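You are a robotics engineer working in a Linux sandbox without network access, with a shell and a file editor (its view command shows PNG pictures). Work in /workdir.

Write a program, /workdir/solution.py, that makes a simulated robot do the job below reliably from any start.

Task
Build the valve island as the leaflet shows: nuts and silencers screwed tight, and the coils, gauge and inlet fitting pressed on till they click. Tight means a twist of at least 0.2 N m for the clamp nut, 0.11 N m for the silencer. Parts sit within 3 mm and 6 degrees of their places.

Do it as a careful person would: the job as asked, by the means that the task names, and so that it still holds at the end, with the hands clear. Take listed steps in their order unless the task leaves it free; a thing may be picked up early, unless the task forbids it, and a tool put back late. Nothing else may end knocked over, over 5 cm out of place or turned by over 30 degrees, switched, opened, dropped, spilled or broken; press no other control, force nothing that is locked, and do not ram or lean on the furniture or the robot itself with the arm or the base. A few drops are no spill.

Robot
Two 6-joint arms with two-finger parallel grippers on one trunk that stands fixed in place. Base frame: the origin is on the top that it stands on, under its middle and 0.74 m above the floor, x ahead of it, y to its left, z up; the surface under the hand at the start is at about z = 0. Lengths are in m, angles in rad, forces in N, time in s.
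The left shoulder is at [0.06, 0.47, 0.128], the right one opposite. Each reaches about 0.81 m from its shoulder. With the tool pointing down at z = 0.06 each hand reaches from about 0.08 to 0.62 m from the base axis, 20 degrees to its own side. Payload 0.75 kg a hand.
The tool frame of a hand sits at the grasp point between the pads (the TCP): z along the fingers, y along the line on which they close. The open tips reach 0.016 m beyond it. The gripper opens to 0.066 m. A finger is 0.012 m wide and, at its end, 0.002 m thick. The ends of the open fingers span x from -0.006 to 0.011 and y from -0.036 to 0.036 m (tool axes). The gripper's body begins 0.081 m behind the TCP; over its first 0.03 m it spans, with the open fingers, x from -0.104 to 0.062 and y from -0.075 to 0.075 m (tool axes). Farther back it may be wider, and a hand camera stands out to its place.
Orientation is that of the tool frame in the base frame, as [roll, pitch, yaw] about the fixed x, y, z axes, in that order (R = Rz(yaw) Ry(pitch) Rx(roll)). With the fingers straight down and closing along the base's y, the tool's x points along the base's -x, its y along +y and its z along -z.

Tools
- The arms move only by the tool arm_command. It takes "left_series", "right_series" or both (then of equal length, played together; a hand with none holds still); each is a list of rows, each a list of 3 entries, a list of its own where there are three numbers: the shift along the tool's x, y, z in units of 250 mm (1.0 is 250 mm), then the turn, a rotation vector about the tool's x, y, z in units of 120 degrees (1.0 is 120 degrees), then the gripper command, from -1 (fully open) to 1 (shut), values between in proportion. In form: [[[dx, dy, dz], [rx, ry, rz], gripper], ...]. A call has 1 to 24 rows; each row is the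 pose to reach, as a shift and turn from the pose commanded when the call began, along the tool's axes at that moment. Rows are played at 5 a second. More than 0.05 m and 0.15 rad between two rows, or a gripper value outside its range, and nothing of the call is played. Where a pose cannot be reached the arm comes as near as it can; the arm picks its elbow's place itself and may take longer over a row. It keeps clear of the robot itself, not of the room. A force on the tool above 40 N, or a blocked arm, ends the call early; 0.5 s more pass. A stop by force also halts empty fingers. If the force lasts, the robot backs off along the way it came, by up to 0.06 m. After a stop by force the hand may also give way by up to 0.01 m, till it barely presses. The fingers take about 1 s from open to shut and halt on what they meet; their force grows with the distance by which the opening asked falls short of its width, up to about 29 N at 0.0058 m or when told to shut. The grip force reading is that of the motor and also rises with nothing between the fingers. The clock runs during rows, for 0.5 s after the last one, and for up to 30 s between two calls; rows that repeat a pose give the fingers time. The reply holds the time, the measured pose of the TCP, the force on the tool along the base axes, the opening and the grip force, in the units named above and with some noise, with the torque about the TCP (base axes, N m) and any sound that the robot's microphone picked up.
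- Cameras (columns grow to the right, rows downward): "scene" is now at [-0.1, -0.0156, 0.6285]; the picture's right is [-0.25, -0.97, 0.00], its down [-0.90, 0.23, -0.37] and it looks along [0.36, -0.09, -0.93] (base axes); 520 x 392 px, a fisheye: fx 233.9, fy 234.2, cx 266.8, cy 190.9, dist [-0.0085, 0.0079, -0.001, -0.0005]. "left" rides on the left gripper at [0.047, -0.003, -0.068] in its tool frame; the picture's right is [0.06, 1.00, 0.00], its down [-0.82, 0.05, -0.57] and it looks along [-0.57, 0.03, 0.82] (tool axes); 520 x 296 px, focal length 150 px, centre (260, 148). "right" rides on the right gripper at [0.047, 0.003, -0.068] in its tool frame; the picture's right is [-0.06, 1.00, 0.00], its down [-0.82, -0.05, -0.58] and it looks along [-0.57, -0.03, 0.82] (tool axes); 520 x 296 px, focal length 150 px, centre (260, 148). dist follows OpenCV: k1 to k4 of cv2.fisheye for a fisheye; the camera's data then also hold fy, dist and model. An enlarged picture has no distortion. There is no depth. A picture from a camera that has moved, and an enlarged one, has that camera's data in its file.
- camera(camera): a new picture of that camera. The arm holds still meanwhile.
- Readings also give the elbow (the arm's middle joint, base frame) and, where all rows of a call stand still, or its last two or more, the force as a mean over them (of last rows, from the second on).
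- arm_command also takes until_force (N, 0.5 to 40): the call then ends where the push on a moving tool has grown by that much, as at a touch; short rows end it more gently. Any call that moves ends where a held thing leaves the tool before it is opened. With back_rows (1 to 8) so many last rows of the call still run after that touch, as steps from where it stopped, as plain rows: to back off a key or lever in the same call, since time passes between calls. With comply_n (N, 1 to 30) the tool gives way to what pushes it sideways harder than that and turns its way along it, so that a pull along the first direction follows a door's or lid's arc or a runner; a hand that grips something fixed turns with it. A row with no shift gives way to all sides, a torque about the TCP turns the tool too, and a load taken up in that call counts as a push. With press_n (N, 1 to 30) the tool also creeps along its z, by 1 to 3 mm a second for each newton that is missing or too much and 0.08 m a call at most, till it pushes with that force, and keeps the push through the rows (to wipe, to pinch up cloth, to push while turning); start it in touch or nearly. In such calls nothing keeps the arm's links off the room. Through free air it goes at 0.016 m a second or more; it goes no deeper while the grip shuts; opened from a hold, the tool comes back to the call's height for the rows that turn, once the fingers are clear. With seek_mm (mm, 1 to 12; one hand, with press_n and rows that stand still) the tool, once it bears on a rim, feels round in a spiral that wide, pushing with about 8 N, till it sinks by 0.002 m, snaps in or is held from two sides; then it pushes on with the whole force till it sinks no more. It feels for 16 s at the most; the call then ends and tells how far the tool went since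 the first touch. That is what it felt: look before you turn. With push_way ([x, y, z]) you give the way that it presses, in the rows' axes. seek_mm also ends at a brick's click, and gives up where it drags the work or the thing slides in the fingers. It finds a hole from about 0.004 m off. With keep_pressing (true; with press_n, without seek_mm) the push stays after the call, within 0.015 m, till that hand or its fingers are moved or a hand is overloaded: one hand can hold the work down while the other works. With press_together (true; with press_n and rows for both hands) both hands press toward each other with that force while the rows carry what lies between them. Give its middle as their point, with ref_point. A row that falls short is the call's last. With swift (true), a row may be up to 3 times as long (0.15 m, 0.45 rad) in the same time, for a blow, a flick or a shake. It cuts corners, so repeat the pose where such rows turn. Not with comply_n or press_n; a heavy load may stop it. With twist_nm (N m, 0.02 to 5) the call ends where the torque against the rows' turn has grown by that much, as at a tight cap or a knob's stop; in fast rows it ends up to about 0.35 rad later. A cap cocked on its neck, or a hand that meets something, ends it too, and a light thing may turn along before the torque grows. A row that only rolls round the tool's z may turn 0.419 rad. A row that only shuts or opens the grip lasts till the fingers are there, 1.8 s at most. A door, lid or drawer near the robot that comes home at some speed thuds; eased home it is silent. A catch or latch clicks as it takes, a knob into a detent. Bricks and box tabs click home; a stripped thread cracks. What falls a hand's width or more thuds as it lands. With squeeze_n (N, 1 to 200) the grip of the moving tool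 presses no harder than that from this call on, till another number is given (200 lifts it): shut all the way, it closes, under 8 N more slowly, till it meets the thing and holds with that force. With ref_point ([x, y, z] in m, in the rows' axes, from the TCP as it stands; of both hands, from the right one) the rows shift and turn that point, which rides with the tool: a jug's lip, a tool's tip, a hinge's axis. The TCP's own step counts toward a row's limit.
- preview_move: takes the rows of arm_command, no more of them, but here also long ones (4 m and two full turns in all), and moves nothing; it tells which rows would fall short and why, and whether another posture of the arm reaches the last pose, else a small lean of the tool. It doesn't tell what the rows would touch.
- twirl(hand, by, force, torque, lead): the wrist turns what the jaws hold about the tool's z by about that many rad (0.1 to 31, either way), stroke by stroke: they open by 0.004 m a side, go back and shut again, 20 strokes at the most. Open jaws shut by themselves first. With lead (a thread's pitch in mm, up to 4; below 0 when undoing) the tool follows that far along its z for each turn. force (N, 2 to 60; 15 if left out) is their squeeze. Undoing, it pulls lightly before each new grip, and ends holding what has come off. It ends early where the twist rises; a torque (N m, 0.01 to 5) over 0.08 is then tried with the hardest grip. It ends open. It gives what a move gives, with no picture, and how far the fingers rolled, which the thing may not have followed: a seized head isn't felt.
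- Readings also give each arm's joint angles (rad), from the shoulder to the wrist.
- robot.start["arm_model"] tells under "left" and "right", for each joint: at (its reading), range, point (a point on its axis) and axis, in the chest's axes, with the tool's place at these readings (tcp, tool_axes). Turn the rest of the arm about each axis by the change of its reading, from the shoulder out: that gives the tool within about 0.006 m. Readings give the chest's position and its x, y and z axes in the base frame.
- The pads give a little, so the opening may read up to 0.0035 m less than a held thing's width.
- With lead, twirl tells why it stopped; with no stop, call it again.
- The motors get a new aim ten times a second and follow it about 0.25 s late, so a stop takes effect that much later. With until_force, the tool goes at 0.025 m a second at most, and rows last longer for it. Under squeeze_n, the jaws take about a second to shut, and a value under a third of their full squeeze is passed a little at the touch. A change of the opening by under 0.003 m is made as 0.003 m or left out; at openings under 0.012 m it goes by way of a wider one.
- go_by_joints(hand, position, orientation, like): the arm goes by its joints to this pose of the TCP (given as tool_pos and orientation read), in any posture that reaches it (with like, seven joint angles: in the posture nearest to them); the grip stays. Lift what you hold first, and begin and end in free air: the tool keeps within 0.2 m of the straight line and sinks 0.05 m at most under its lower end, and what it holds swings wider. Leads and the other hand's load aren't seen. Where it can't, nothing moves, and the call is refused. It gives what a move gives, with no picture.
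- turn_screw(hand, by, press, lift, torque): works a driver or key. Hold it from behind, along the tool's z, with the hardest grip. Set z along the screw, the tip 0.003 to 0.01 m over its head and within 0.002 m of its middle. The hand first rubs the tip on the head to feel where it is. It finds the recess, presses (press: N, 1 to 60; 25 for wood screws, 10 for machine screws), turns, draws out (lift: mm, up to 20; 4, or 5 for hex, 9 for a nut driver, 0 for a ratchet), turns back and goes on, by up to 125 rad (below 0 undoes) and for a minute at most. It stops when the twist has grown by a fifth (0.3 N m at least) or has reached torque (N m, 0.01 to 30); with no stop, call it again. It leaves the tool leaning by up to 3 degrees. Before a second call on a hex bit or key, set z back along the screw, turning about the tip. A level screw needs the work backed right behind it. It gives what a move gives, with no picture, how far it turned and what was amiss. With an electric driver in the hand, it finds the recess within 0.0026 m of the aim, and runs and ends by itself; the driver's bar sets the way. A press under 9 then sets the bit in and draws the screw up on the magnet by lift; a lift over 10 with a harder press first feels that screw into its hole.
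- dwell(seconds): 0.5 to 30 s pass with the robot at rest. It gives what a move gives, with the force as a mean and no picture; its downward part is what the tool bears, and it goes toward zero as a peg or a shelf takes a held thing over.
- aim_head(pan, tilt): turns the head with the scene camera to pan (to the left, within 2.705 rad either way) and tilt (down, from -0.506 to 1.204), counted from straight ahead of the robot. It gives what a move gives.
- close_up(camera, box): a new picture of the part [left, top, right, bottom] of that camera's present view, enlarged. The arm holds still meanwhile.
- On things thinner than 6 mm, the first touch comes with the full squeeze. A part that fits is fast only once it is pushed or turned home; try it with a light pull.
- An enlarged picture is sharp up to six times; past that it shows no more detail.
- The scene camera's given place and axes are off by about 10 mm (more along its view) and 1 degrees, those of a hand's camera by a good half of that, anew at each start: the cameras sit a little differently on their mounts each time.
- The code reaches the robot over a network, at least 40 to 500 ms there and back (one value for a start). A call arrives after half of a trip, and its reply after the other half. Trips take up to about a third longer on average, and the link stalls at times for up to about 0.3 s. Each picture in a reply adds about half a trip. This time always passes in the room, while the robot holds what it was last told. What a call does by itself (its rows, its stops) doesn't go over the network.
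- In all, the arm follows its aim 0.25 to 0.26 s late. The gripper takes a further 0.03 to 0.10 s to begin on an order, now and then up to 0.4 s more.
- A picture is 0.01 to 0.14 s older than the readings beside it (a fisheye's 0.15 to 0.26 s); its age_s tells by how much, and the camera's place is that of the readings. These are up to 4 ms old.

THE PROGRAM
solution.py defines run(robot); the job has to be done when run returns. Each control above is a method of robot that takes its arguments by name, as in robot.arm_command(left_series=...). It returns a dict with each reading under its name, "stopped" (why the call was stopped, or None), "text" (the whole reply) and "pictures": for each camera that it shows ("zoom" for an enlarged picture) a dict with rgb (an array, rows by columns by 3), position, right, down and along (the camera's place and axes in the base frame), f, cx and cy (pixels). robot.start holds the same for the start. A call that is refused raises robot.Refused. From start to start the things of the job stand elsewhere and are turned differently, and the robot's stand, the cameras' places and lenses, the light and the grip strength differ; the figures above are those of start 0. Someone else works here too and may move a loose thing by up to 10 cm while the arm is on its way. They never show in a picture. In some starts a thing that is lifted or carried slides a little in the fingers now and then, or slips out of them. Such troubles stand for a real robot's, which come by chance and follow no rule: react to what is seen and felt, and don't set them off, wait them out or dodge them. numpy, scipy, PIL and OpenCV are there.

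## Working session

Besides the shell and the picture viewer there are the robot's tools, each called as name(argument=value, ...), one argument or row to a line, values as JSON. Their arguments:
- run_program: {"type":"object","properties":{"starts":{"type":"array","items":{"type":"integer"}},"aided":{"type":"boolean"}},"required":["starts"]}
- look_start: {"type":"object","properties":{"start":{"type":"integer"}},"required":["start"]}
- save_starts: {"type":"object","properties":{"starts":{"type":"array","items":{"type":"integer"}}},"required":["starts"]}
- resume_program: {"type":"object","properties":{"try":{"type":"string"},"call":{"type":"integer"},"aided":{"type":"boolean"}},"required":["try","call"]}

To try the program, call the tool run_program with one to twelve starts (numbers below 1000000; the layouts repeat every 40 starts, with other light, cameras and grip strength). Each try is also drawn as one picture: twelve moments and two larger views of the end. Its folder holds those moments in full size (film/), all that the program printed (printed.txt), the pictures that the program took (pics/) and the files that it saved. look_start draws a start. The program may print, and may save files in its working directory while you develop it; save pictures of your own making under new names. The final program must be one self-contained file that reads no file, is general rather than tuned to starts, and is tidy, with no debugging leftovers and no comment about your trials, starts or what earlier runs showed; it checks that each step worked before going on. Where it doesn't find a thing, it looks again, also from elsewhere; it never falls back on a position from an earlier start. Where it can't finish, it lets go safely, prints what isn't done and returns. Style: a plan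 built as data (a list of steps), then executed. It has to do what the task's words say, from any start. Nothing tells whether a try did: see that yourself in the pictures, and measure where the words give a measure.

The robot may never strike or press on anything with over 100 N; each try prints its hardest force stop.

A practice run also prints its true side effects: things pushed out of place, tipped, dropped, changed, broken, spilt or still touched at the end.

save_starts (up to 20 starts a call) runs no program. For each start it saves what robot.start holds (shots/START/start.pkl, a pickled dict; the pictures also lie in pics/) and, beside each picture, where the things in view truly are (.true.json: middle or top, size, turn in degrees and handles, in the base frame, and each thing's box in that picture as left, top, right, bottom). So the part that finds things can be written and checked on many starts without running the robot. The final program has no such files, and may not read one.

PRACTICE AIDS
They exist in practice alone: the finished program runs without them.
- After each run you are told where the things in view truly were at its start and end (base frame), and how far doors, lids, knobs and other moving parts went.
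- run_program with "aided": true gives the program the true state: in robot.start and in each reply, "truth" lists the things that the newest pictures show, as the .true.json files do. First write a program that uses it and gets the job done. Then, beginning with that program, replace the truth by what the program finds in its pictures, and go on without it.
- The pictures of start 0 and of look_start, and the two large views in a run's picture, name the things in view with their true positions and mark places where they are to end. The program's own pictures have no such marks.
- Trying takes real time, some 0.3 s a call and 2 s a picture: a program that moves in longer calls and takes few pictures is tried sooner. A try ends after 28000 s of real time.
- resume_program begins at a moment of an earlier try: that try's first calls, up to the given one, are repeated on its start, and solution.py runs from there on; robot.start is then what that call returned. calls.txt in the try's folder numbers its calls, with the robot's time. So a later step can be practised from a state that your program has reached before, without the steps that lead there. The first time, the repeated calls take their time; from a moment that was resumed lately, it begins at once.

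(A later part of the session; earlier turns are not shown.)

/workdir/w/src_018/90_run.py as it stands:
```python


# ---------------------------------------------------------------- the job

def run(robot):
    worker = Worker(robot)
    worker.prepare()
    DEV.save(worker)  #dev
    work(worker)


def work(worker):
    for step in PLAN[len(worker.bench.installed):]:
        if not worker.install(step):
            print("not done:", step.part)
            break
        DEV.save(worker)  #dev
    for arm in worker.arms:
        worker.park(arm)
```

```bash
cd /workdir; cat src/80_observer.py src/90_run.py src/95_dev.py
```

```text
# ---------------------------------------------------------------- looking around

HEAD_TILT = 1.1
SURVEY_TILES = [(xs, (y - 0.2, y + 0.2)) for xs in ((-0.04, 0.35), (0.32, 0.74)) for y in (0.19, -0.19, 0.57, -0.57)]
STUDY_VIEWS = (     # how far from the manifold's middle, lean, roll, opening
    (0.03, -0.2, 0.0, 0.066), (0.05, 0.1, 1.0, 0.066), (0.06, -0.1, -1.3, 0.03),
    (0.08, 0.15, -2.2, 0.066), (-0.04, 0.3, 0.0, 0.045), (0.0, -0.2, 2.0, 0.03))
NO_LOAD = np.zeros((0, 3))


def fisheye_pixels(picture, points):
    local = apply(inv(camera_pose(picture)), points)
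    radius = np.hypot(local[:, 0], local[:, 1]) + 1e-9
    angle = np.arctan2(radius, local[:, 2])
    angle = angle * np.polyval([*picture["dist"][::-1], 1], angle ** 2)
    return local[:, :2] * (angle / radius)[:, None] * (picture["f"], picture["fy"]) + (picture["cx"], picture["cy"])


class Observer:
    """Keeps the picture of the bench up to date."""

    def __init__(self, robot):
        self.link = Link(robot)
        self.arms = [Arm(self.link, side) for side in SHOULDERS]
        self.bench = Bench()
        self.pan, self.head_correction = 0.0, np.eye(4)

    def park(self, arm):
        T = pose(pointing_down(0), arm.shoulder + (0.22, 0, 0.21))
        if gap(arm.tool, T)[0] > 0.04:
            known = self.bench.manifold is not None
            arm.run(safe_way(arm, self.bench, T, NO_LOAD) if known else [arm.solve(T)])

    def travel(self, arm, T, load=NO_LOAD):
        for other in self.arms:
            if other is not arm:
                self.park(other)
        arm.run(safe_way(arm, self.bench, T, load), hold=1)
        if gap(arm.tool, T)[0] > 3 * MM:
            arm.line(T, hold=1)
        if gap(arm.tool, T)[0] > 12 * MM:
            raise Setback(f"the {arm.side} arm does not get there")

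    def head_views(self, pan):
        for arm in self.arms:
            self.park(arm)
        self.link.call("aim_head", pan=pan, tilt=HEAD_TILT)
        whole, views = self.link.picture("scene"), []
        limit = np.array(whole["rgb"].shape[1::-1])
        for xs, ys in SURVEY_TILES:
            uv = fisheye_pixels(whole, cuboid(xs, ys, (0,)))
            picture = self.link.picture("scene", (*np.maximum(uv.min(0), 0), *np.minimum(uv.max(0), limit)))
            views.append(View.of(picture, self.link.gains["scene"], camera_pose(picture)))
        return views

    def prepare(self):
        """Finds the fixtures, learns the arms' errors from them, and finds the parts."""
        for pan in (0.0, 0.3, -0.3):
            views = self.head_views(pan)
            seen = self.bench.find_fixtures(plan_view(views))
            if seen is not None:
                break
        else:
            raise Setback("the manifold is not in sight")
        self.pan = pan
        self.bench.find_leaflet(plan_view(views))
        for arm in self.arms:
            self.study(arm)
        self.head_correction = self.bench.manifold @ inv(seen)
        self.survey(views)

    def survey(self, views=None):
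        """Brings the list of loose parts up to date from the head camera."""
        bench = self.bench
        plan = plan_view([view.at(self.head_correction @ view.T) for view in views or self.head_views(self.pan)])
        bench.strays = []
        bench.loose = [part for part in bench.loose if self.still_there(plan, part)]
        bench.strays = bench.find_parts(plan, plan, [piece for arm in self.arms for piece in arm.pieces()])
        DEV.show("survey", plan, Shape.union(bench.members()), Fit(np.eye(4), len(bench.loose)))  #dev
        DEV.say("survey", [(p.kind.name, round(float(p.score), 2)) for p in bench.loose if p.score < .6], "missing", [k.name for k, n in bench.missing().items() if n > 0], "strays", np.round(bench.strays, 3).tolist())  #dev

    def still_there(self, plan, part):
        kind = part.kind
        blockers = self.bench.solids(part.middle, 0.07 + kind.radius, part)
        fit = locate([plan], kind.shape, kind.centre, [part.T], 0.012, grain_for(kind), ON_SUPPORT, blockers, 1, 1.2)
        return fit.score > LEAST_SCORE

    def search(self, kind, last_seen):
        """Looks for a missing part with the head, then from close by: at likely places first, then all over."""
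        bench, missing = self.bench, self.bench.missing()[kind]
        self.survey()
        places = [*bench.strays, last_seen, *apply(bench.manifold, cuboid((-0.32, -0.1, 0.1, 0.32), (0.05 * np.sign(bench.manifold[0, 1]),), (0,)))]
        if not any(part.kind is kind for part in bench.loose):
            places += sorted(cuboid((0.08, 0.24, 0.4, 0.56), np.linspace(-0.64, 0.64, 9), (0,)), key=lambda p: norm(p - last_seen))
        for place in places:
            if bench.missing()[kind] < max(missing, 1) and any(part.kind is kind for part in bench.loose):
                return
            self.inspect(place * (1, 1, 0))
        bench.refuted = []

    def inspect(self, place):
        """Looks for the missing parts around a place with a hand's camera."""
        bench, around = self.bench, Surroundings(self.bench)
        choices = [(arm, self.view_pose(arm, place, lean, roll, 0.24), abs(lean) + 0.3 * abs(roll))
                   for arm in self.arms for lean in (-0.4, 0, 0.3, 0.6) for roll in (0, -1.5, 1.5)]
        costs = [cost + arm.effort(T) + 5 * norm(arm.shoulder - T[:3, 3]) for arm, T, cost in choices]
        for arm, T, _ in (choices[k] for k in np.argsort(costs) if np.isfinite(costs[k])):
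            if min(around.palm_room(T), around.arm_room(arm, T), around.finger_room(T, FULL_OPENING)) > 0.02:
                arm.grip = FULL_OPENING
                self.travel(arm, T)
                view = arm.look(ball(place, 0.1))
                bench.strays = [stray for stray in bench.strays if norm(stray - place) > 0.03]
                bench.find_parts(plan_view([view]), view, arm.pieces()[:2])
                DEV.show("inspect", view, Shape.union(bench.members()), Fit(np.eye(4), len(bench.loose)))  #dev
                return

    @staticmethod
    def view_pose(arm, spot, lean, roll, height):
        """A tool pose, within reach if possible, in which the camera sees a spot from a height above it."""
        outward = unit((spot - arm.shoulder) * (1, 1, 0))
        R = pointing_down(np.arctan2(outward[1], outward[0]), lean) @ rot(EZ * roll)
        sight = R @ unit(arm.mount()[:3, 2] + 2.5 * EZ)
        T = pose(R, spot + sight * height / sight[2] - R @ arm.mount()[:3, 3])
        while not np.isfinite(arm.effort(T)) and norm((T[:3, 3] - arm.shoulder)[:2]) > 0.3:
            T = shift(*(-0.02 * outward)) @ T
        return T

    def study(self, arm):
        """Looks at the manifold from several sides to learn how the arm and its camera truly stand."""
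        for along, lean, roll, opening in STUDY_VIEWS:
            spot = self.bench.manifold[:3, 3] + unit(arm.shoulder * EY) * along
            arm.grip = opening
            arm.run([arm.solve(self.view_pose(arm, spot, lean, roll, 0.215))], hold=4)
            self.learn(arm, arm.look())
        arm.grip = FULL_OPENING
        self.park(arm)

    def learn(self, arm, view):
        arm.study_fingers(view)
        fit = search_island(view, self.bench.island(), self.bench.manifold, arm.fingers())
        DEV.raw("study", [view], fit, arm.fingers(), installed=[], prior=self.bench.manifold, pivot=np.zeros(3))  #dev
        DEV.show("study", view, MANIFOLD, fit, arm.fingers())  #dev
        if fit.edges > 0.72 and fit.seen > 300:
            arm.note(view, fit, np.zeros(3))
        self.bench.manifold = calibrate(self.arms, self.bench.manifold)

    def sight_island(self, arm, view, near, blockers):
        """The manifold's pose as this hand's camera has it, most exact near a point."""
        T, shape = self.bench.manifold, self.bench.island()
        pivot, blockers = apply(inv(T), near), np.concatenate([blockers, arm.fingers()])
        spread = [0.003] * 3 + [0.5 * DEG] * 3
        fit = refine([view], shape, arm.drift @ T, (3, 2.2, 1.4, 0.9, 0.6), spread, blockers, pivot, T)
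        if fit.edges < 0.7:
            starts = [shift(*step) @ T for step in ball(np.zeros(3), 4 * MM)]
            fits = [refine([view], shape, U, (4, 3, 2, 1.2, 0.7), spread, blockers, pivot, T) for U in starts]
            fit = max(fits + [fit], key=lambda f: f.edges)
        DEV.raw("island", [view], fit, blockers, installed=[(p.kind.name, p.T) for p in self.bench.installed], prior=T, pivot=pivot)  #dev
        DEV.show("island", view, shape, fit, blockers)  #dev
        DEV.say("island", fit.edges, fit.seen, (apply(fit.T, pivot) - near) / MM, rotvec(fit.T @ inv(T)) / DEG)  #dev
        if fit.edges < 0.45:
            raise Setback("the manifold is not seen well enough")
        arm.drift = fit.T @ inv(T)
        return fit.T

    def sight_part(self, arm, view, part):
        """Finds a loose part again close to where it should be."""
        kind, middle = part.kind, part.middle
        blockers = np.concatenate([self.bench.solids(middle, 0.12 + kind.radius, part), arm.fingers()])
        spread = [0.02, 0.02, 3 * MM, 2 * DEG, 2 * DEG, 1]
        poses = [shift(*middle) @ spin(k * 8 * DEG) @ shift(*-middle) @ part.T for k in (0, -1, 1)]
        fit = locate([view], kind.shape, kind.centre, poses, 0.014, grain_for(kind), spread, blockers, 3)
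        for search, enough in ((locate_resting, 0.8), (locate_tumbled, 0.7)):
            if fit.score < enough and (search is locate_resting or fit.score > 0.3):
                other = search([view], kind, view.project(middle), kind.lowest(part.T), 0.02, blockers)
                fit = other if other.score > fit.score + 0.02 else fit
        views = [view] + self.sight_eyelets(arm, view, kind, fit, spread, blockers, kind.centre)
        fit.T = read_dial(view, kind, kind.nearest(fit.T, part.T))
        DEV.raw("part", views, fit, blockers, kind=kind.name, prior=part.T)  #dev
        DEV.show(kind.name, views[-1], kind.shape, fit, blockers)  #dev
        DEV.say("part", kind.name, fit.score, (apply(fit.T, kind.centre) - middle) / MM, "low", kind.lowest(fit.T) / MM)  #dev
        return fit

    def sight_held(self, arm, view, hold):
        """Measures anew how the part sits between the fingers."""
        kind, view, fingers = hold.part.kind, view.at(arm.mount()), finger_solids(arm.opening + 0.001)
        spread, pivot = [4 * MM, 1 * MM, 4 * MM, 2 * DEG, 6 * DEG, 4 * DEG], apply(inv(hold.T), EZ * 0.008)
        fit = refine([view], kind.shape, hold.T, (2.5, 1.8, 1.2, 0.8, 0.5, 0.4), spread, fingers, pivot)
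        if fit.score < 0.82:
            sight = unit(apply(hold.T, pivot) - view.eye)
            poses = [shift(*(sight * depth + EZ * 0.008)) @ spin(turn * DEG, EY) @ shift(z=-0.008) @ hold.T
                     for depth in (-0.005, 0, 0.005) for turn in range(-30, 31, 6)]
            other = locate([view], kind.shape, pivot, poses, 0.012, 0.7 * MM, spread, fingers, 4, 0.4, sight)
            fit = other if other.score > fit.score + 0.02 else fit
        views = [view] + self.sight_eyelets(arm, view, kind, fit, spread, fingers, pivot)
        DEV.raw("held", views, fit, fingers, kind=kind.name, prior=hold.T, opening=arm.opening)  #dev
        DEV.show("held", views[-1], kind.shape, fit, fingers)  #dev
        DEV.say("held", fit.score, (apply(fit.T, pivot) - apply(hold.T, pivot)) / MM, rotvec(fit.T @ inv(hold.T)) / DEG)  #dev
        if fit.score > 0.45:
            hold.T = read_dial(view, kind, kind.nearest(fit.T, hold.T))
        return fit.score

    @staticmethod
    def sight_eyelets(arm, view, kind, fit, spread, blockers, pivot):
        """Corrects a fit along the part's length by enlarged pictures of its holes; returns these pictures."""
        wide, to_base = View.of(arm.lens, np.ones(3), view.T), arm.tool @ arm.mount() @ inv(view.T)
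        holes = [apply(fit.T, eyelet) for eyelet in kind.eyelets if fit.score > 0.4]
        zooms = [arm.look(apply(to_base, ball(hole, 0.025))).at(view.T) for hole in holes if wide.shows(wide.project(hole), -5)]

        def borne_out(T):
            checks = [judge(zoom, T, *visible(kind.shape, T, zoom, blockers), apply(T, pivot)) for zoom in zooms]
            return sum(check.edges * check.seen for check in checks)

        if zooms:
            poses = [refine([view] + zooms, kind.shape, fit.T @ shift(x), (2.6, 2, 1.4, 0.9, 0.6), spread, blockers, pivot).T
                     for x in np.linspace(-0.014, 0.014, 9)]
            DEV.say("eyelet", np.round([borne_out(T) for T in poses]), np.round([(inv(fit.T) @ T)[0, 3] / MM for T in poses]))  #dev
            fit.T = max(poses, key=borne_out)
        return zooms


# ---------------------------------------------------------------- the job

def run(robot):
    worker, to_do = Worker(robot), list(PLAN)
    try:
        worker.prepare()
        DEV.save(worker)  #dev
        while to_do and worker.install(to_do[0]):
            to_do.pop(0)
    except Setback as setback:
        print(setback)
    worker.stand_down()
    print("not done: " + ", ".join(step.part for step in to_do) if to_do else "the valve island is built")


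import re, pickle, time, os, sys, traceback
from PIL import Image
np.set_printoptions(precision=2, suppress=True, linewidth=200)
class Dev:
    def __init__(s): s.n = 0; s.clock = 0; s.ims = []; s.t0 = time.time(); s.truth = []; s.calls = []; s.f = None; s.echo = False; s.c0 = time.process_time()
    def call(s, control, arguments, reply):
        s.n += 1; s.clock = reply.get('clock', s.clock)
        if reply.get('truth'): s.truth = reply['truth']
        r = dict(reply); r['pictures'] = {k: {a: b for a, b in p.items() if a != 'rgb'} for k, p in (reply.get('pictures') or {}).items()}
        with open('calls.pkl', 'ab') as f: pickle.dump((control, arguments, r), f)
        keys = ('clock', 'left_', 'right_', 'chest', 'head')
        extra = [l for l in reply['text'].split('\n') if l.strip() and not l.startswith(keys) and 'joints allow' not in l and 'stops so far' not in l]
        if control not in ('camera', 'close_up') and (extra or reply.get('stopped')): s.say('   >', control, {k: v for k, v in arguments.items() if 'series' not in k and k != 'push_way'}, re.sub('; the commanded pose[^|]*', '', ' | '.join(extra))[:300])
    def say(s, *a):
        a = [f'[{s.n} {s.clock:.0f}s]'] + [round(float(x), 2) if isinstance(x, (float, np.floating)) else x for x in a]
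        if s.echo: print(*a)
        else:
            with open('log.txt', 'a') as f: print(*a, file=f)
    def mmdeg(s, T): x = untwist(T); return np.r_[x[:3] * 1e3, x[3:] / DEG]
    def raw(s, tag, views, fit, blockers, **extra):
        V = [(cv2.imencode('.jpg', np.nan_to_num(v.rgb).clip(0, 255).astype(np.uint8), [cv2.IMWRITE_JPEG_QUALITY, 96])[1], v.f, v.centre, v.T, v.up) for v in views]
        with open('raw.pkl', 'ab') as f: pickle.dump(dict(n=s.n, tag=tag, views=V, T=fit.T, score=fit.score, edges=fit.edges, blockers=blockers.astype(np.float32), **extra), f)
    def show(s, tag, view, shape, fit, blockers=NO_SOLIDS):
        im = np.nan_to_num(view.rgb).clip(0, 255).astype(np.uint8).copy()
        edges, _ = visible(shape, fit.T, view, blockers); used, uv, n, off, st = match_edges(view, fit.T, edges, 2)
        for p, o, k in zip(view.project(apply(fit.T, used[:, :3])), off, st):
            cv2.circle(im, tuple(np.round(p * 16).astype(int).tolist()), 8, (0, 255, 0) if k > .3 and abs(o) < 1.3 else (255, 0, 0), -1, cv2.LINE_AA, 4)
        cv2.putText(im, f'{s.n} {tag} {fit.score:.2f} e{fit.edges:.2f}', (2, 14), 0, .5, (255, 255, 0))
        os.makedirs('dbg', exist_ok=True); Image.fromarray(im).save(f'dbg/{s.n:04d}_{len(s.ims):03d}_{tag.replace(" ", "_")}.jpg', quality=88); s.ims.append(tag)
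    def snap(s, tag, view):
        im = np.nan_to_num(view.rgb).clip(0, 255).astype(np.uint8).copy(); cv2.putText(im, f'{s.n} {tag}', (2, 14), 0, .5, (255, 255, 0))
        os.makedirs('dbg', exist_ok=True); Image.fromarray(im).save(f'dbg/{s.n:04d}_{len(s.ims):03d}_{tag.replace(" ", "_")}.jpg', quality=88); s.ims.append(tag)
    def keep(s, name, obj): pickle.dump(obj, open(name + '.pkl', 'wb'))
    def state(s, w):
        b = w.bench; parts = lambda ps: [(p.kind.name, p.T, p.score) for p in ps]
        return dict(n=s.n, step=getattr(s, 'step', 0), gains=w.link.gains, head=w.head_correction, manifold=b.manifold, holder=b.holder, rack=b.rack, leaflet=vars(b.leaflet), strays=b.strays, loose=parts(b.loose), installed=parts(b.installed),
                    arms=[{**{k: v for k, v in vars(a).items() if k not in ('link', 'sightings')}, 'sightings': [vars(x) for x in a.sightings]} for a in w.arms])
    def save(s, w): os.makedirs('st', exist_ok=True); s.keep(f'st/{s.n}', s.state(w)); s.say('saved', 'real', int(time.time() - s.t0), 'cpu', int(time.process_time() - s.c0))
    def load(s, robot, path):
        d = pickle.load(open(path, 'rb')); s.n = d['n']; s.step = d.get('step', len(d['installed']))
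        robot.start['pictures'] = {**{a['side']: a['lens'] for a in d['arms']}, 'scene': d['arms'][0]['lens']}
        w = Worker(robot); b = w.bench; w.link.gains = d['gains']; w.head_correction = d['head']; b.manifold, b.holder, b.rack = d['manifold'], d['holder'], d['rack']; vars(b.leaflet).update(d['leaflet']); b.strays = d.get('strays', [])
        b.loose, b.installed = ([Part(KINDS[n], T, sc) for n, T, sc in d[k]] for k in ('loose', 'installed'))
        for a, e in zip(w.arms, d['arms']): vars(a).update(e); a.sightings = [Sighting(**x) for x in e['sightings']]
        return w
DEV = Dev()
```

```bash
cd /workdir; cat src/60_arm.py
```

```text
# ---------------------------------------------------------------- the robot

FULL_OPENING = 0.066
STICTION = np.array([3.0, 13.0, 6.5, 3.5, 4.0, 3.5]) * 1e-3      # how far a joint trails its aim, rad
LEAD_SHARE = np.array([0.85, 0.9, 0.8, 0.85, 0.3, 0.8])
ERROR_SPREAD = np.r_[[0.05] * 6, [0.015] * 3, [0.005] * 3, [0.012] * 3]  # joint offsets, sag, camera mount


class Setback(Exception):
    """A move or a check went wrong; the step can be tried again."""


class Link:
    """The robot's controls and its latest readings."""

    def __init__(self, robot):
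        self.robot = robot
        self.readings, self.sounds = dict(robot.start), ""
        self.gains = {name: colour_gains(picture["rgb"]) for name, picture in robot.start["pictures"].items()}

    def call(self, control, **arguments):
        try:
            reply = getattr(self.robot, control)(**arguments)
        except self.robot.Refused as refusal:
            raise Setback(f"{control} was refused: {refusal}") from refusal
        self.readings.update(reply)
        self.sounds += f" {reply.get('heard', '')}"
        DEV.call(control, arguments, reply)  #dev
        return reply

    @property
    def heard_click(self):
        return "snap" in self.sounds or "click" in self.sounds

    def picture(self, camera, box=None):
        if box is None:
            return self.call("camera", camera=camera)["pictures"][camera]
        return self.call("close_up", camera=camera, box=[float(v) for v in box])["pictures"]["zoom"]


@dataclass
class Sighting:
    """A known thing as a hand's camera saw it, kept to learn the arm's errors from."""
    joints: np.ndarray      # None for the hand's own fingers
    seen: np.ndarray        # the thing's pose in the camera's frame
    pivot: np.ndarray
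    weight: np.ndarray


class Arm:
    """One arm with its hand and camera. Poses that go in and out are true ones, not the motors' readings."""

    def __init__(self, link, side):
        self.link, self.side, self.shoulder = link, side, SHOULDERS[side]
        self.errors = np.zeros(len(ERROR_SPREAD))
        self.sightings = []
        self.grip = FULL_OPENING
        self.aim = self.read = self.reading()
        self.slack = np.zeros(6)
        self.drift = np.eye(4)      # how far off its camera last saw the manifold
        self.lens = link.robot.start["pictures"][side]
        self.mounts = [inv(self.read) @ camera_pose(self.lens)]
        self.stated_mount = self.mounts[0]
        self.fresh = False

    def reading(self):
        r = self.link.readings
        return pose(Rotation.from_euler("xyz", r[self.side + "_orientation"]).as_matrix(), r[self.side + "_tool_pos"])

    @property
    def opening(self):
        return self.link.readings[self.side + "_opening"]

    @property
    def force(self):
        return np.array(self.link.readings[self.side + "_ft_force"])

    @property
    def twist(self):
        """The torque with which the hand turns what it holds clockwise."""
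        return -float(np.dot(self.link.readings[self.side + "_wrist_torque"], self.read[:3, 2]))

    @property
    def joints(self):
        return self.joints_of(self.read)

    def joints_of(self, T):
        wrist = T[:3, 3] - HAND * T[:3, 2] - self.shoulder
        excess = max(0.0, norm(wrist) - (UPPER + FORE - 1e-5))
        return inverse(self.shoulder, shift(*(-excess * unit(wrist))) @ T)

    def deviation(self, q, errors=None):
        """By how much the joints truly stand off their readings."""
        e = self.errors if errors is None else errors
        pitch = q[..., 1] + q[..., 2] - np.pi / 2
        result = e[:6] + 0 * q
        result[..., 1] += e[6] * (np.sin(q[..., 1] + ELBOW_SET) - 0.6)
        result[..., 3] += e[7] * np.sin(q[..., 3]) * np.sin(q[..., 4])
        result[..., 4] += e[8] * np.cos(pitch + q[..., 4])
        return result

    def tool_at(self, q, errors=None):
        return forward(self.shoulder, q + self.deviation(q, errors))

    @property
    def tool(self):
        return self.tool_at(self.joints)

    def mount(self, errors=None):
        return self.stated_mount @ twist((self.errors if errors is None else errors)[9:])

    def solve(self, T):
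        """The joint readings at which the tool truly has this pose, or these poses."""
        q = inverse(self.shoulder, T)
        return q - self.deviation(q - self.errors[:6])

    def effort(self, T):
        """How awkward it is to hold these poses; infinite where the arm cannot."""
        q = self.solve(T)
        room = np.minimum(q - JOINT_LOW, JOINT_HIGH - q)
        bend = q[..., 2] + min(self.errors[2], 0)
        fine = (room > 0.07).all(-1) & (bend > 0.5) & (q[..., 4] > 0.35) & (np.abs(q[..., 0]) < 2.3) & (np.abs(q[..., 3]) < 1.5)
        return np.where(fine, 2 * ramp(bend, 1.0, 0.4) + ramp(room.min(-1), 0.3, 0) + 0.1 * np.abs(q[..., 5]), np.inf)

    # -- moving

    def rows(self, aims):
        grip = float(np.clip(1 - 2 * self.grip / FULL_OPENING, -1, 1))
        steps = [untwist(inv(self.aim) @ T) for T in aims]
        return {self.side + "_series": [[(s[:3] / 0.25).tolist(), (s[3:] / (120 * DEG)).tolist(), grip] for s in steps]}

    def play(self, aims, **options):
        """Sends poses as the motors count them; returns the last reply."""
        for first in range(0, len(aims), 24):
            batch = aims[first:first + 24]
            reply = self.link.call("arm_command", **self.rows(batch), **options)
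            self.aim, self.read, self.fresh = batch[-1], self.reading(), True
            if reply["stopped"] or "press_n" in options or "out of reach" in reply["text"]:
                self.resume()
                break
        return reply

    def resume(self):
        """Takes up the pose in which a stop or one of the robot's own routines has left the arm."""
        self.aim = self.read = self.reading()
        self.slack = np.zeros(6)

    def between(self, stops, pace):
        """Rows that lead through joint angles at a share of the top speed, and slow down at the end."""
        aims, start = [], self.joints_of(self.aim)
        for end in stops:
            probes = [forward(self.shoulder, start + (end - start) * t) for t in np.linspace(0, 1, 5)]
            longest = np.max([gap(a, b) for a, b in zip(probes, probes[1:])], 0) * 4
            count = int(max(longest[0] / 0.046, longest[1] / 0.138, np.abs(end - start).max() / 0.16) / pace) + 1
            shares = np.arange(1, count + 1) / count
            if end is stops[-1] and longest[0] / count > 5 * MM:
                shares = np.r_[shares[:-1], 1 - 0.4 / count, 1 - 0.12 / count, 1]
            aims += [forward(self.shoulder, start + (end - start) * t) for t in shares]
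            start = end
        return aims

    def run(self, stops, pace=1.0, hold=0, free=True, **options):
        """Goes through joint readings, with the aim led by as much as the joints will trail."""
        led, before, lead = [], self.joints, self.slack
        for q in stops:
            change, before = q - before, q
            lead = np.where(np.abs(change) > 4e-4, np.sign(change) * STICTION * LEAD_SHARE, lead)
            led.append(q + lead)
        aims = self.between(led, pace)
        reply = self.play(aims + aims[-1:] * hold, **options)
        if reply["stopped"] and free:
            raise Setback(f"the {self.side} arm was stopped: {reply['stopped']}")
        if free:
            far = (np.abs(change) > 3 * STICTION) & (np.arange(6) != 4) & (self.aim is aims[-1])
            lag = np.clip(self.joints_of(self.aim) - self.joints, -STICTION, STICTION)
            self.slack = np.where(far, np.sign(change) * STICTION, lag)
            self.aim = forward(self.shoulder, self.joints + self.slack)
        return reply

    def straight(self, start, end):
        """Joint readings along a straight line of the tool; the first step is short, to take up the slack."""
        distance, angle = gap(start, end)
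        count = int(max(distance / 0.035, angle / 0.3)) + 1
        shares = np.arange(1, count + 1) / count
        turn = rotvec(start[:3, :3].T @ end[:3, :3])
        stops = [self.solve(pose(start[:3, :3] @ rot(turn * t), start[:3, 3] + (end - start)[:3, 3] * t))
                 for t in (np.r_[1.5 * MM / distance, shares] if distance > 4 * MM else shares)]
        if np.isnan(stops).any():
            raise Setback(f"the {self.side} arm cannot reach there")
        return stops

    def line(self, T, pace=0.5, **options):
        return self.run(self.straight(self.tool, T), pace, **options)

    def settle(self, T, point=(0, 0, 0), across=0.4 * MM, along=1.0 * MM, yaw=0.5 * DEG, tries=5):
        """Brings a point that rides with the tool to where it is at pose T; the light joints do the fine work."""
        for attempt in range(tries + 1):
            q, tool = self.joints, self.tool
            lever = tool[:3, :3] @ point
            error = np.r_[apply(T, point) - apply(tool, point), rotvec(T[:3, :3] @ tool[:3, :3].T)]
            coarse = abs(error[2]) > along or norm(error[3:5]) > 1.0 * DEG
            if attempt == tries or not coarse and norm(error[:2]) < across and abs(error[5]) < yaw:
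                return error
            J = forward(self.shoulder, q + self.deviation(q), True)[1]
            J[:3] += np.cross(J[3:].T, lever).T
            weights = 1 / np.array([0.1 * MM, 0.1 * MM, 0.3 * MM if coarse else 1.0, 0.5 * DEG, 0.5 * DEG, 0.1 * DEG])
            used = np.array([True, coarse, coarse, True, True, True])
            step = np.zeros(6)
            step[used] = np.linalg.lstsq(J[:, used] * weights[:, None], error * weights, rcond=None)[0]
            self.run([q + step], pace=0.1, hold=3)

    def set_grip(self, opening, rows=1):
        self.grip = min(opening, FULL_OPENING)
        return self.play([self.aim] * rows)

    # -- seeing

    def look(self, around=None):
        """A picture with the camera's true pose; enlarged to the given points, if any."""
        box = None
        if around is not None:
            wide = View.of(self.lens, np.ones(3), self.tool @ self.mount())
            uv = np.clip(wide.project(around), 0, wide.size)
            size = np.clip((np.ptp(uv, axis=0) / wide.size).max() * 1.1, 0.17, 1) * wide.size
            corner = np.clip((uv.min(0) + uv.max(0) - size) / 2, 0, wide.size - size)
            box = (*corner, *(corner + size))
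        picture = self.link.picture(self.side, box)
        if self.fresh and len(self.mounts) < 30:
            self.mounts.append(inv(self.read) @ camera_pose(picture))
            self.stated_mount = self.mounts[0] @ twist(np.median([untwist(inv(self.mounts[0]) @ M) for M in self.mounts], 0))
        self.read, self.fresh = camera_pose(picture) @ inv(self.stated_mount), False
        return View.of(picture, self.link.gains[self.side], self.tool @ self.mount())

    def pieces(self):
        """The hand and the links as convex pieces."""
        _, _, elbow, wrist = forward(self.shoulder, self.joints, True)
        return ([apply(self.tool, corners) for corners in hand_pieces(self.opening)]
                + [np.vstack([ball(end, 0.04), ball(elbow, 0.04)]) for end in (self.shoulder, wrist)])

    def fingers(self):
        return moved_solids(finger_solids(self.opening), self.tool)

    def note(self, view, fit, pivot, of_fingers=False):
        """Keeps a good fit of the manifold or of the fingers for the next calibration."""
        floor = np.array([0.25 * MM] * 3 + [0.1 * DEG] * 3) * (1 if of_fingers else 1.6)
        spread = np.linalg.inv(fit.information + np.diag(1 / LOOSE ** 2)) + np.diag(floor ** 2)
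        weight = np.linalg.cholesky(np.linalg.inv(spread)).T
        self.sightings.append(Sighting(None if of_fingers else self.joints, inv(view.T) @ fit.T, pivot, weight))

    def misfits(self, errors, manifold):
        result, mount = [errors / ERROR_SPREAD], self.mount(errors)
        for s in self.sightings:
            known = np.eye(4) if s.joints is None else manifold
            T = (np.eye(4) if s.joints is None else self.tool_at(s.joints, errors)) @ mount @ s.seen
            turn = cv2.Rodrigues(T[:3, :3] @ known[:3, :3].T)[0].ravel()
            result.append(s.weight @ np.r_[apply(T, s.pivot) - apply(known, s.pivot), turn])
        return np.concatenate(result)

    def study_fingers(self, view):
        """Learns from the fingertips in a picture how the camera truly sits on the hand."""
        view, shape, tips = view.at(self.mount()), finger_edges(self.opening), EZ * 0.012
        shape.skin = table_of(np.array(mirrored([[0.004, self.opening / 2 + 0.004, 0]]))[:, 0], unit(EX - EZ), 1, BLACK)
        fit = locate([view], shape, tips, [shift(*(view.eye - tips) * k) for k in (-0.1, -0.05, 0, 0.05, 0.1)],
                     0.014, 1.2 * MM, [0.01] * 3 + [0.8 * DEG] * 3, finest=0.8, level=unit(view.eye - tips))
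        DEV.show("fingers", view, shape, fit)  #dev
        if fit.edges > 0.55:
            self.note(view, fit, tips, of_fingers=True)


def calibrate(arms, manifold):
    """Fits the arms' errors and the manifold's place to all sightings; returns the manifold's pose."""
    n = len(ERROR_SPREAD)

    def placed(x):
        return pose(rot(EZ * x[-1]) @ manifold[:3, :3], manifold[:3, 3] + x[-4:-1])

    def misfits(x):
        level = (manifold[2, 3] + x[-2] - MANIFOLD_TOP * MM) / (0.5 * MM)
        return np.concatenate([arm.misfits(x[k * n:k * n + n], placed(x)) for k, arm in enumerate(arms)]
                              + [[level], x[-4:] / (0.015, 0.015, 1, 0.02)])

    start = np.concatenate([arm.errors for arm in arms] + [np.zeros(4)])
    x = least_squares(misfits, start, x_scale=0.01, loss="soft_l1", f_scale=2, max_nfev=15).x
    for k, arm in enumerate(arms):
        arm.errors = x[k * n:k * n + n]
    DEV.say("calibrated", *[np.r_[a.errors[:9] / DEG, a.errors[9:12] / MM, a.errors[12:] / DEG] for a in arms], DEV.mmdeg(placed(x)), "rms", misfits(x).std())  #dev
    return placed(x)
```

```bash
cd /workdir; cat src/70_planning.py
```

```text
# ---------------------------------------------------------------- choosing holds and ways

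LOOK_HEIGHT, TRAVEL_HEIGHT = 0.06, 0.12
REGRASP_COST = 6.0
MOST_SLANT = {"lay": 38 * DEG, "press": 12 * DEG, "screw": 5 * DEG, None: np.pi}
TO_CAMERA = unit(np.array([0.047, 0, -0.08]))     # from between the fingertips, in the tool's axes
FOOT_STEPS = ((0.112, 0.06), (0.1, 0.09), (0.08, 0.12), (0.06, 0.15), (0.03, 0.3))    # radius and height round a shoulder
HAND_POINTS = np.vstack([hand_corners(0.05), cuboid((-25, 28), (-50, -25, 0, 25, 50), (-78, -104)) * MM])


class Grasps:
    """All tool poses, in the frame of a part, in which the hand can hold it."""

    def __init__(self, kind):
        rows = []
        for point, axis, width, depth, cost in kind.holds:
            zero = -EZ if abs(axis[2]) < 0.5 else EX
            for y, angle in itertools.product((axis, -axis), np.arange(24) * 15 * DEG):
                z = rot(axis * angle) @ zero
                R = np.c_[np.cross(y, z), y, z]
                T = pose(R, point - R @ (0.003 * (z[2] > -0.99), 0, depth))
                if distance_to(PALM_SOLIDS, apply(inv(T), kind.corners)).min() > 0.005:
                    rows.append((T, width, cost))
        self.T, self.width, self.cost = (np.array(column) for column in zip(*rows))

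    def turned(self, U):
        other = copy.copy(self)
        other.T = U @ self.T
        return other

    def plus(self, T, width):
        other = copy.copy(self)
        other.T, other.width, other.cost = np.concatenate([self.T, [T]]), np.r_[self.width, width], np.r_[self.cost, 0]
        return other

    @property
    def slant(self):
        return np.arccos(np.clip(-self.T[:, 2, 2], -1, 1))


GRASPS = {kind: Grasps(kind) for kind in KINDS.values()}


@dataclass(eq=False)
class Spot:
    """A pose for a part, on the bench or, where it slides into place, on the manifold."""
    T: np.ndarray
    slide: float = 0.0
    final: bool = False


@dataclass
class Hop:
    """One pick and place."""
    arm: Arm
    grasp: np.ndarray
    width: float
    spot: Spot
    cost: float


@dataclass
class Hold:
    """A part in a hand, with its pose in the tool's frame and the spot that it is bound for."""
    arm: Arm
    part: Part
    T: np.ndarray
    width: float
    spot: Spot

    @property
    def load(self):
        return apply(self.T, self.part.kind.corners)

    @property
    def pose(self):
        return self.arm.tool @ self.T

    @property
    def kept(self):
        return self.arm.opening > self.width - 4.5 * MM


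class Surroundings:
    """What a hand must keep clear of."""

    def __init__(self, bench, without=None):
        self.bench, self.without = bench, without
        self.cloud = bench.cloud(without)
        self.tree = cKDTree(self.cloud)
        self.solids = np.concatenate([moved_solids(s.solid, T) for s, T in bench.members(without)])
        self.tall = np.concatenate([bench.leaflet.solid, ROBOT.solid])

    def finger_room(self, T, opening):
        """How much room the fingers have; their tips may come close to what is under them."""
        tips = apply(T, hand_corners(opening)[np.r_[0:4, 12:16]])
        if min(tips[:, 2].min(), distance_to(self.solids, tips).min()) < 0:
            return -1.0
        near = self.cloud[self.tree.query_ball_point(apply(T, (0, 0, -0.03)), 0.085)]
        local = apply(inv(shift(z=2.5 * MM) @ T), near)
        return distance_to(finger_solids(opening), local).min() if len(near) else 1.0

    def palm_room(self, T):
        near = self.cloud[self.tree.query_ball_point(apply(T, (0, 0, -0.13)), 0.14)]
        lowest = apply(T, hand_corners(0)[24:])[:, 2].min()
        return min(lowest, distance_to(PALM_SOLIDS, apply(inv(T), near)).min() if len(near) else 1.0)

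    def arm_room(self, arm, T):
        _, _, elbow, wrist = forward(arm.shoulder, inverse(arm.shoulder, T), True)
        return distance_to(self.tall, np.linspace(wrist, elbow, 6)).min() - 0.04

    def crowding(self, arm, T, width, lenient=False):
        """The cost of coming down to a pose with the fingers a little wider than the width."""
        own = own_room(np.array([forward(arm.shoulder, arm.solve(shift(z=z) @ T)) for z in (0, LOOK_HEIGHT / 2)])).min()
        if not own > -0.008 * lenient:
            return np.inf
        fingers = self.finger_room(T, min(width + 0.006, FULL_OPENING))
        if fingers < (0.3 if lenient else 1) * MM:
            return np.inf
        body = min(self.palm_room(T), self.palm_room(shift(z=LOOK_HEIGHT) @ T), self.arm_room(arm, T))
        if body < (0 if lenient else 0.004):
            return np.inf
        return 4 * ramp(own, 0.03, -0.008) + 1.5 * ramp(body, 0.015, 0.004) + 0.5 * ramp(fingers, 0.003, 0.001)

    def widest(self, T, width):
        """The widest useful opening for which there is room."""
        openings = [min(width + 2 * margin * MM, FULL_OPENING) for margin in (9, 7, 5, 4, 3)]
        return next((o for o in openings if self.finger_room(T, o) > 2.5 * MM), openings[-1])

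    def free_poses(self, kind):
        """Poses in which a part may be put down for a new hold; the first spots suit both arms."""
        flat = cKDTree(self.cloud[self.cloud[:, 2] < 0.2, :2])
        grid = cuboid(np.arange(0.09, 0.52, 0.01), np.arange(-0.36, 0.37, 0.01), (0,))
        far = np.max([np.linalg.norm((grid - shoulder)[:, :2], axis=1) for shoulder in SHOULDERS.values()], 0)
        merit, spots = np.minimum(flat.query(grid[:, :2])[0], kind.radius + 0.04) - 0.03 * far, []
        for limit in (0.56, 0.56, 0.58, 0.58, 0.6, 0.63, 1, 1, 1):
            at = grid[(merit - (far > limit)).argmax()]
            merit[np.linalg.norm(grid - at, axis=1) < 0.05] = -1
            for down, yaw in itertools.product(kind.rests[:3], np.arange(12) * 30 * DEG):
                T = kind.resting(down, yaw, at)
                if flat.query(apply(T, kind.cloud[::5])[:, :2])[0].min() > 0.012:
                    spots.append(T)
        return spots


def own_room(T):
    """How far a hand at these poses stays from the robot's own feet and trunk."""
    points = HAND_POINTS @ T[..., :3, :3].swapaxes(-1, -2) + T[..., None, :3, 3]
    radius = np.hypot(points[..., 0] - SHOULDERS["left"][0], np.abs(points[..., 1]) - SHOULDERS["left"][1])
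    feet = np.min([np.maximum(radius - width, points[..., 2] - top) for width, top in FOOT_STEPS], 0)
    trunk = np.hypot(points[..., 0] - np.minimum(0.028 - 0.39 * points[..., 2], 0.01), points[..., 1]) - 0.037
    return np.minimum(feet, trunk).min(-1)


def reach_costs(arms, grasps, spot, finish=None):
    """For each arm and grasp, how awkward it is to hold the part at a spot, apart from the things around it."""
    T = spot.T @ grasps.T
    lean, roll = np.arccos(np.clip(-T[:, 2, 2], -1, 1)), np.abs(T[:, 2, 1])
    lowest = (T[:, 2, :3] @ hand_corners(0).T).min(1) + T[:, 2, 3] - roll * grasps.width / 2
    use = (lean < 62 * DEG) & (roll < 0.3) & (lowest > 0) & (grasps.slant <= MOST_SLANT[finish])
    T, lean, roll, costs = T[use], lean[use], roll[use], np.full((len(arms), len(use)), np.inf, np.float32)
    slope = np.arccos(np.clip(T[:, 2, :3] @ TO_CAMERA, -1, 1))
    plain = 1.2 * lean ** 2 + 0.6 * lean + 3 * roll + grasps.cost[use] / 2 + 4 * (spot.slide > 0) * ramp(slope, 0.55, 1.4)
    for row, arm in zip(costs, arms):
        row[use] = arm.effort(np.array([T, shift(z=spot.slide + 0.04) @ T])).max(0) + plain
        if finish == "screw":
            row[use] += 0.4 * np.abs(np.nan_to_num(arm.solve(T)[:, 5]) + 2)
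    return costs.ravel()


class Routes:
    """The cheapest ways on to a seat for each hold; of the spots the first are seats, the rest way stations."""

    def __init__(self, costs, seats):
        self.useful = np.flatnonzero(np.isfinite(costs).any(0))
        self.seats, table = seats, costs[:, self.useful].T.copy()
        self.levels = [(table[:, :seats].min(1), table[:, :seats].argmin(1), None)]
        stations = table[:, seats:]
        for _ in range(3 if stations.size else 0):
            onward = stations + self.levels[-1][0][:, None]
            via = stations + onward.min(0) + REGRASP_COST
            self.levels.append((via.min(1), seats + via.argmin(1), onward.argmin(0)))
        self.to_go = np.full(costs.shape[1], np.inf)
        self.to_go[self.useful] = np.min([level[0] for level in self.levels], 0)

    def chain(self, hold):
        """The (spot, hold) pairs at which the part is put down and taken up again on the way."""
        row, pairs = np.searchsorted(self.useful, hold), []
        depth = np.argmin([level[0][row] for level in self.levels])
        for _, spots, next_rows in self.levels[depth::-1]:
            spot = spots[row]
            pairs.append((spot, self.useful[row]))
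            if next_rows is not None:
                row = next_rows[spot - self.seats]
                pairs.append((spot, self.useful[row]))
        return pairs


def grasps_for(part, hold):
    """The part's grasps, with those of a round part turned to suit the way it lies or is held."""
    roll = 0.0
    if part.kind.shape.rolls and hold is not None:
        closing, fingers = inv(hold.T)[:2, 1:3].T
        roll = np.arctan2(closing[1], closing[0]) + np.pi * (closing[0] * fingers[1] < closing[1] * fingers[0])
    elif part.kind.shape.rolls and abs(part.T[2, 2]) < 0.98:
        roll = np.arctan2(part.T[2, 0], -part.T[2, 1])
    grasps = GRASPS[part.kind].turned(spin(roll))
    return (grasps if hold is None else grasps.plus(inv(hold.T) @ shift(z=-3 * MM), hold.width)), roll


def plan_hop(arms, bench, part, step, banned=(), earlier=None, hold=None):
    """The first pick and place on the best way that takes a part, which may be in a hand already, to its seat."""
    (grasps, roll), around, seat = grasps_for(part, hold), Surroundings(bench, part), bench.manifold @ step.T
    count, here = len(grasps.T), Spot(part.T)
    spots = [Spot(seat @ S, step.slide * MM, True) for S in part.kind.symmetries]
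    seats, costs = len(spots), np.array([reach_costs(arms, grasps, spot, step.finish) for spot in spots])
    picks, checked, favoured = reach_costs(arms, grasps, here), set(), np.zeros(len(arms) * count, bool)
    if earlier is not None:
        alike = np.einsum("nij,ij->n", grasps.T[:, :3, :3], earlier.grasp[:3, :3]) > 2.9
        favoured = np.concatenate([alike & (arm is earlier.arm) for arm in arms])
        picks += 2.5 * ~favoured
    if hold is not None:
        present = (arms.index(hold.arm) + 1) * count - 1
        picks[:], picks[present] = np.inf, 0
        checked.add((None, present))

    def surcharge(index, column):
        """What obstacles and earlier mishaps add to the cost of a hold at a spot; it is charged once."""
        if (index, column) in checked:
            return 0.0
        checked.add((index, column))
        arm, k = arms[column // count], column % count
        T = (here if index is None else spots[index]).T @ grasps.T[k]
        refused = sum(who is arm and gap(T, U)[0] < 0.02 and gap(T, U)[1] < 20 * DEG for who, U in banned)
        return 8 * refused + around.crowding(arm, T, grasps.width[k], index is None and favoured[column])

    routes, direct = Routes(costs, seats), True
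    while True:
        column = (picks + routes.to_go).argmin()
        total = picks[column] + routes.to_go[column]
        if direct and total > REGRASP_COST:
            stations = [Spot(T @ spin(-roll)) for T in around.free_poses(part.kind)]
            stations += [Spot(seat @ spin(k * 15 * DEG), step.slide * MM) for k in range(24 * step.in_port)]
            spots, direct = spots + stations, False
            costs = np.vstack([costs] + [reach_costs(arms, grasps, s) + 1.5 * (s.slide == 0) for s in stations])
            routes = Routes(costs, seats)
        elif not np.isfinite(total):
            raise Setback(f"no hand can bring the {part.kind.name} to its place")
        elif (None, column) not in checked:
            picks[column] += surcharge(None, column)
        else:
            chain = routes.chain(column)
            extras = [surcharge(*pair) for pair in chain]
            if sum(extras) < 0.3:
                arm, k = divmod(column, count)
                DEV.say("hop", part.kind.name, arms[arm].side, "cost", total, "legs", len(chain) // 2 + 1, "slant", grasps.slant[k] / DEG, "checked", len(checked), DEV.mmdeg(part.T), "->", DEV.mmdeg(spots[chain[0][0]].T))  #dev
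                return Hop(arms[arm], grasps.T[k], grasps.width[k], spots[chain[0][0]], total)
            for pair, extra in zip(chain, extras):
                costs[pair] += extra
            routes = Routes(costs, seats)


def safe_way(arm, bench, goal, load):
    """Joint readings that lead up, across and down to a pose; load holds points that ride with the tool."""
    points = np.vstack([hand_corners(FULL_OPENING), load])

    def raised(T):
        T = shift(z=max(0.0, TRAVEL_HEIGHT - apply(T, points)[:, 2].min())) @ T
        for _ in range(25):
            outward = unit((T[:3, 3] - arm.shoulder) * (1, 1, 0))
            if np.isnan(arm.solve(T)).any() or arm.solve(T)[2] < 0.45:
                T = pose(rot(np.cross(outward, EZ) * 3 * DEG) @ T[:3, :3], T[:3, 3] + EZ * MM)
            elif distance_to(bench.leaflet.solid, apply(T, points)).min() < 0.012:
                T = shift(*(0.01 * EZ - 0.012 * outward)) @ T
            else:
                break
        return T

    start = arm.tool
    if norm((start - goal)[:2, 3]) < 0.015 and gap(start, goal)[1] < 12 * DEG:
        return arm.straight(start, goal)
    up, down = raised(start), raised(goal)
    a, b = arm.solve(up), arm.solve(down)
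    count = int(max(np.abs(b - a).max() / 0.3, gap(up, down)[0] / 0.085)) + 1
    across = [arm.solve(raised(arm.tool_at(a + (b - a) * k / count))) for k in range(1, count + 1)]
    if np.isnan(across).any():
        raise Setback(f"there is no way there for the {arm.side} arm")
    return arm.straight(start, up) + across + (arm.straight(down, goal) if gap(down, goal)[0] > MM else [])
```

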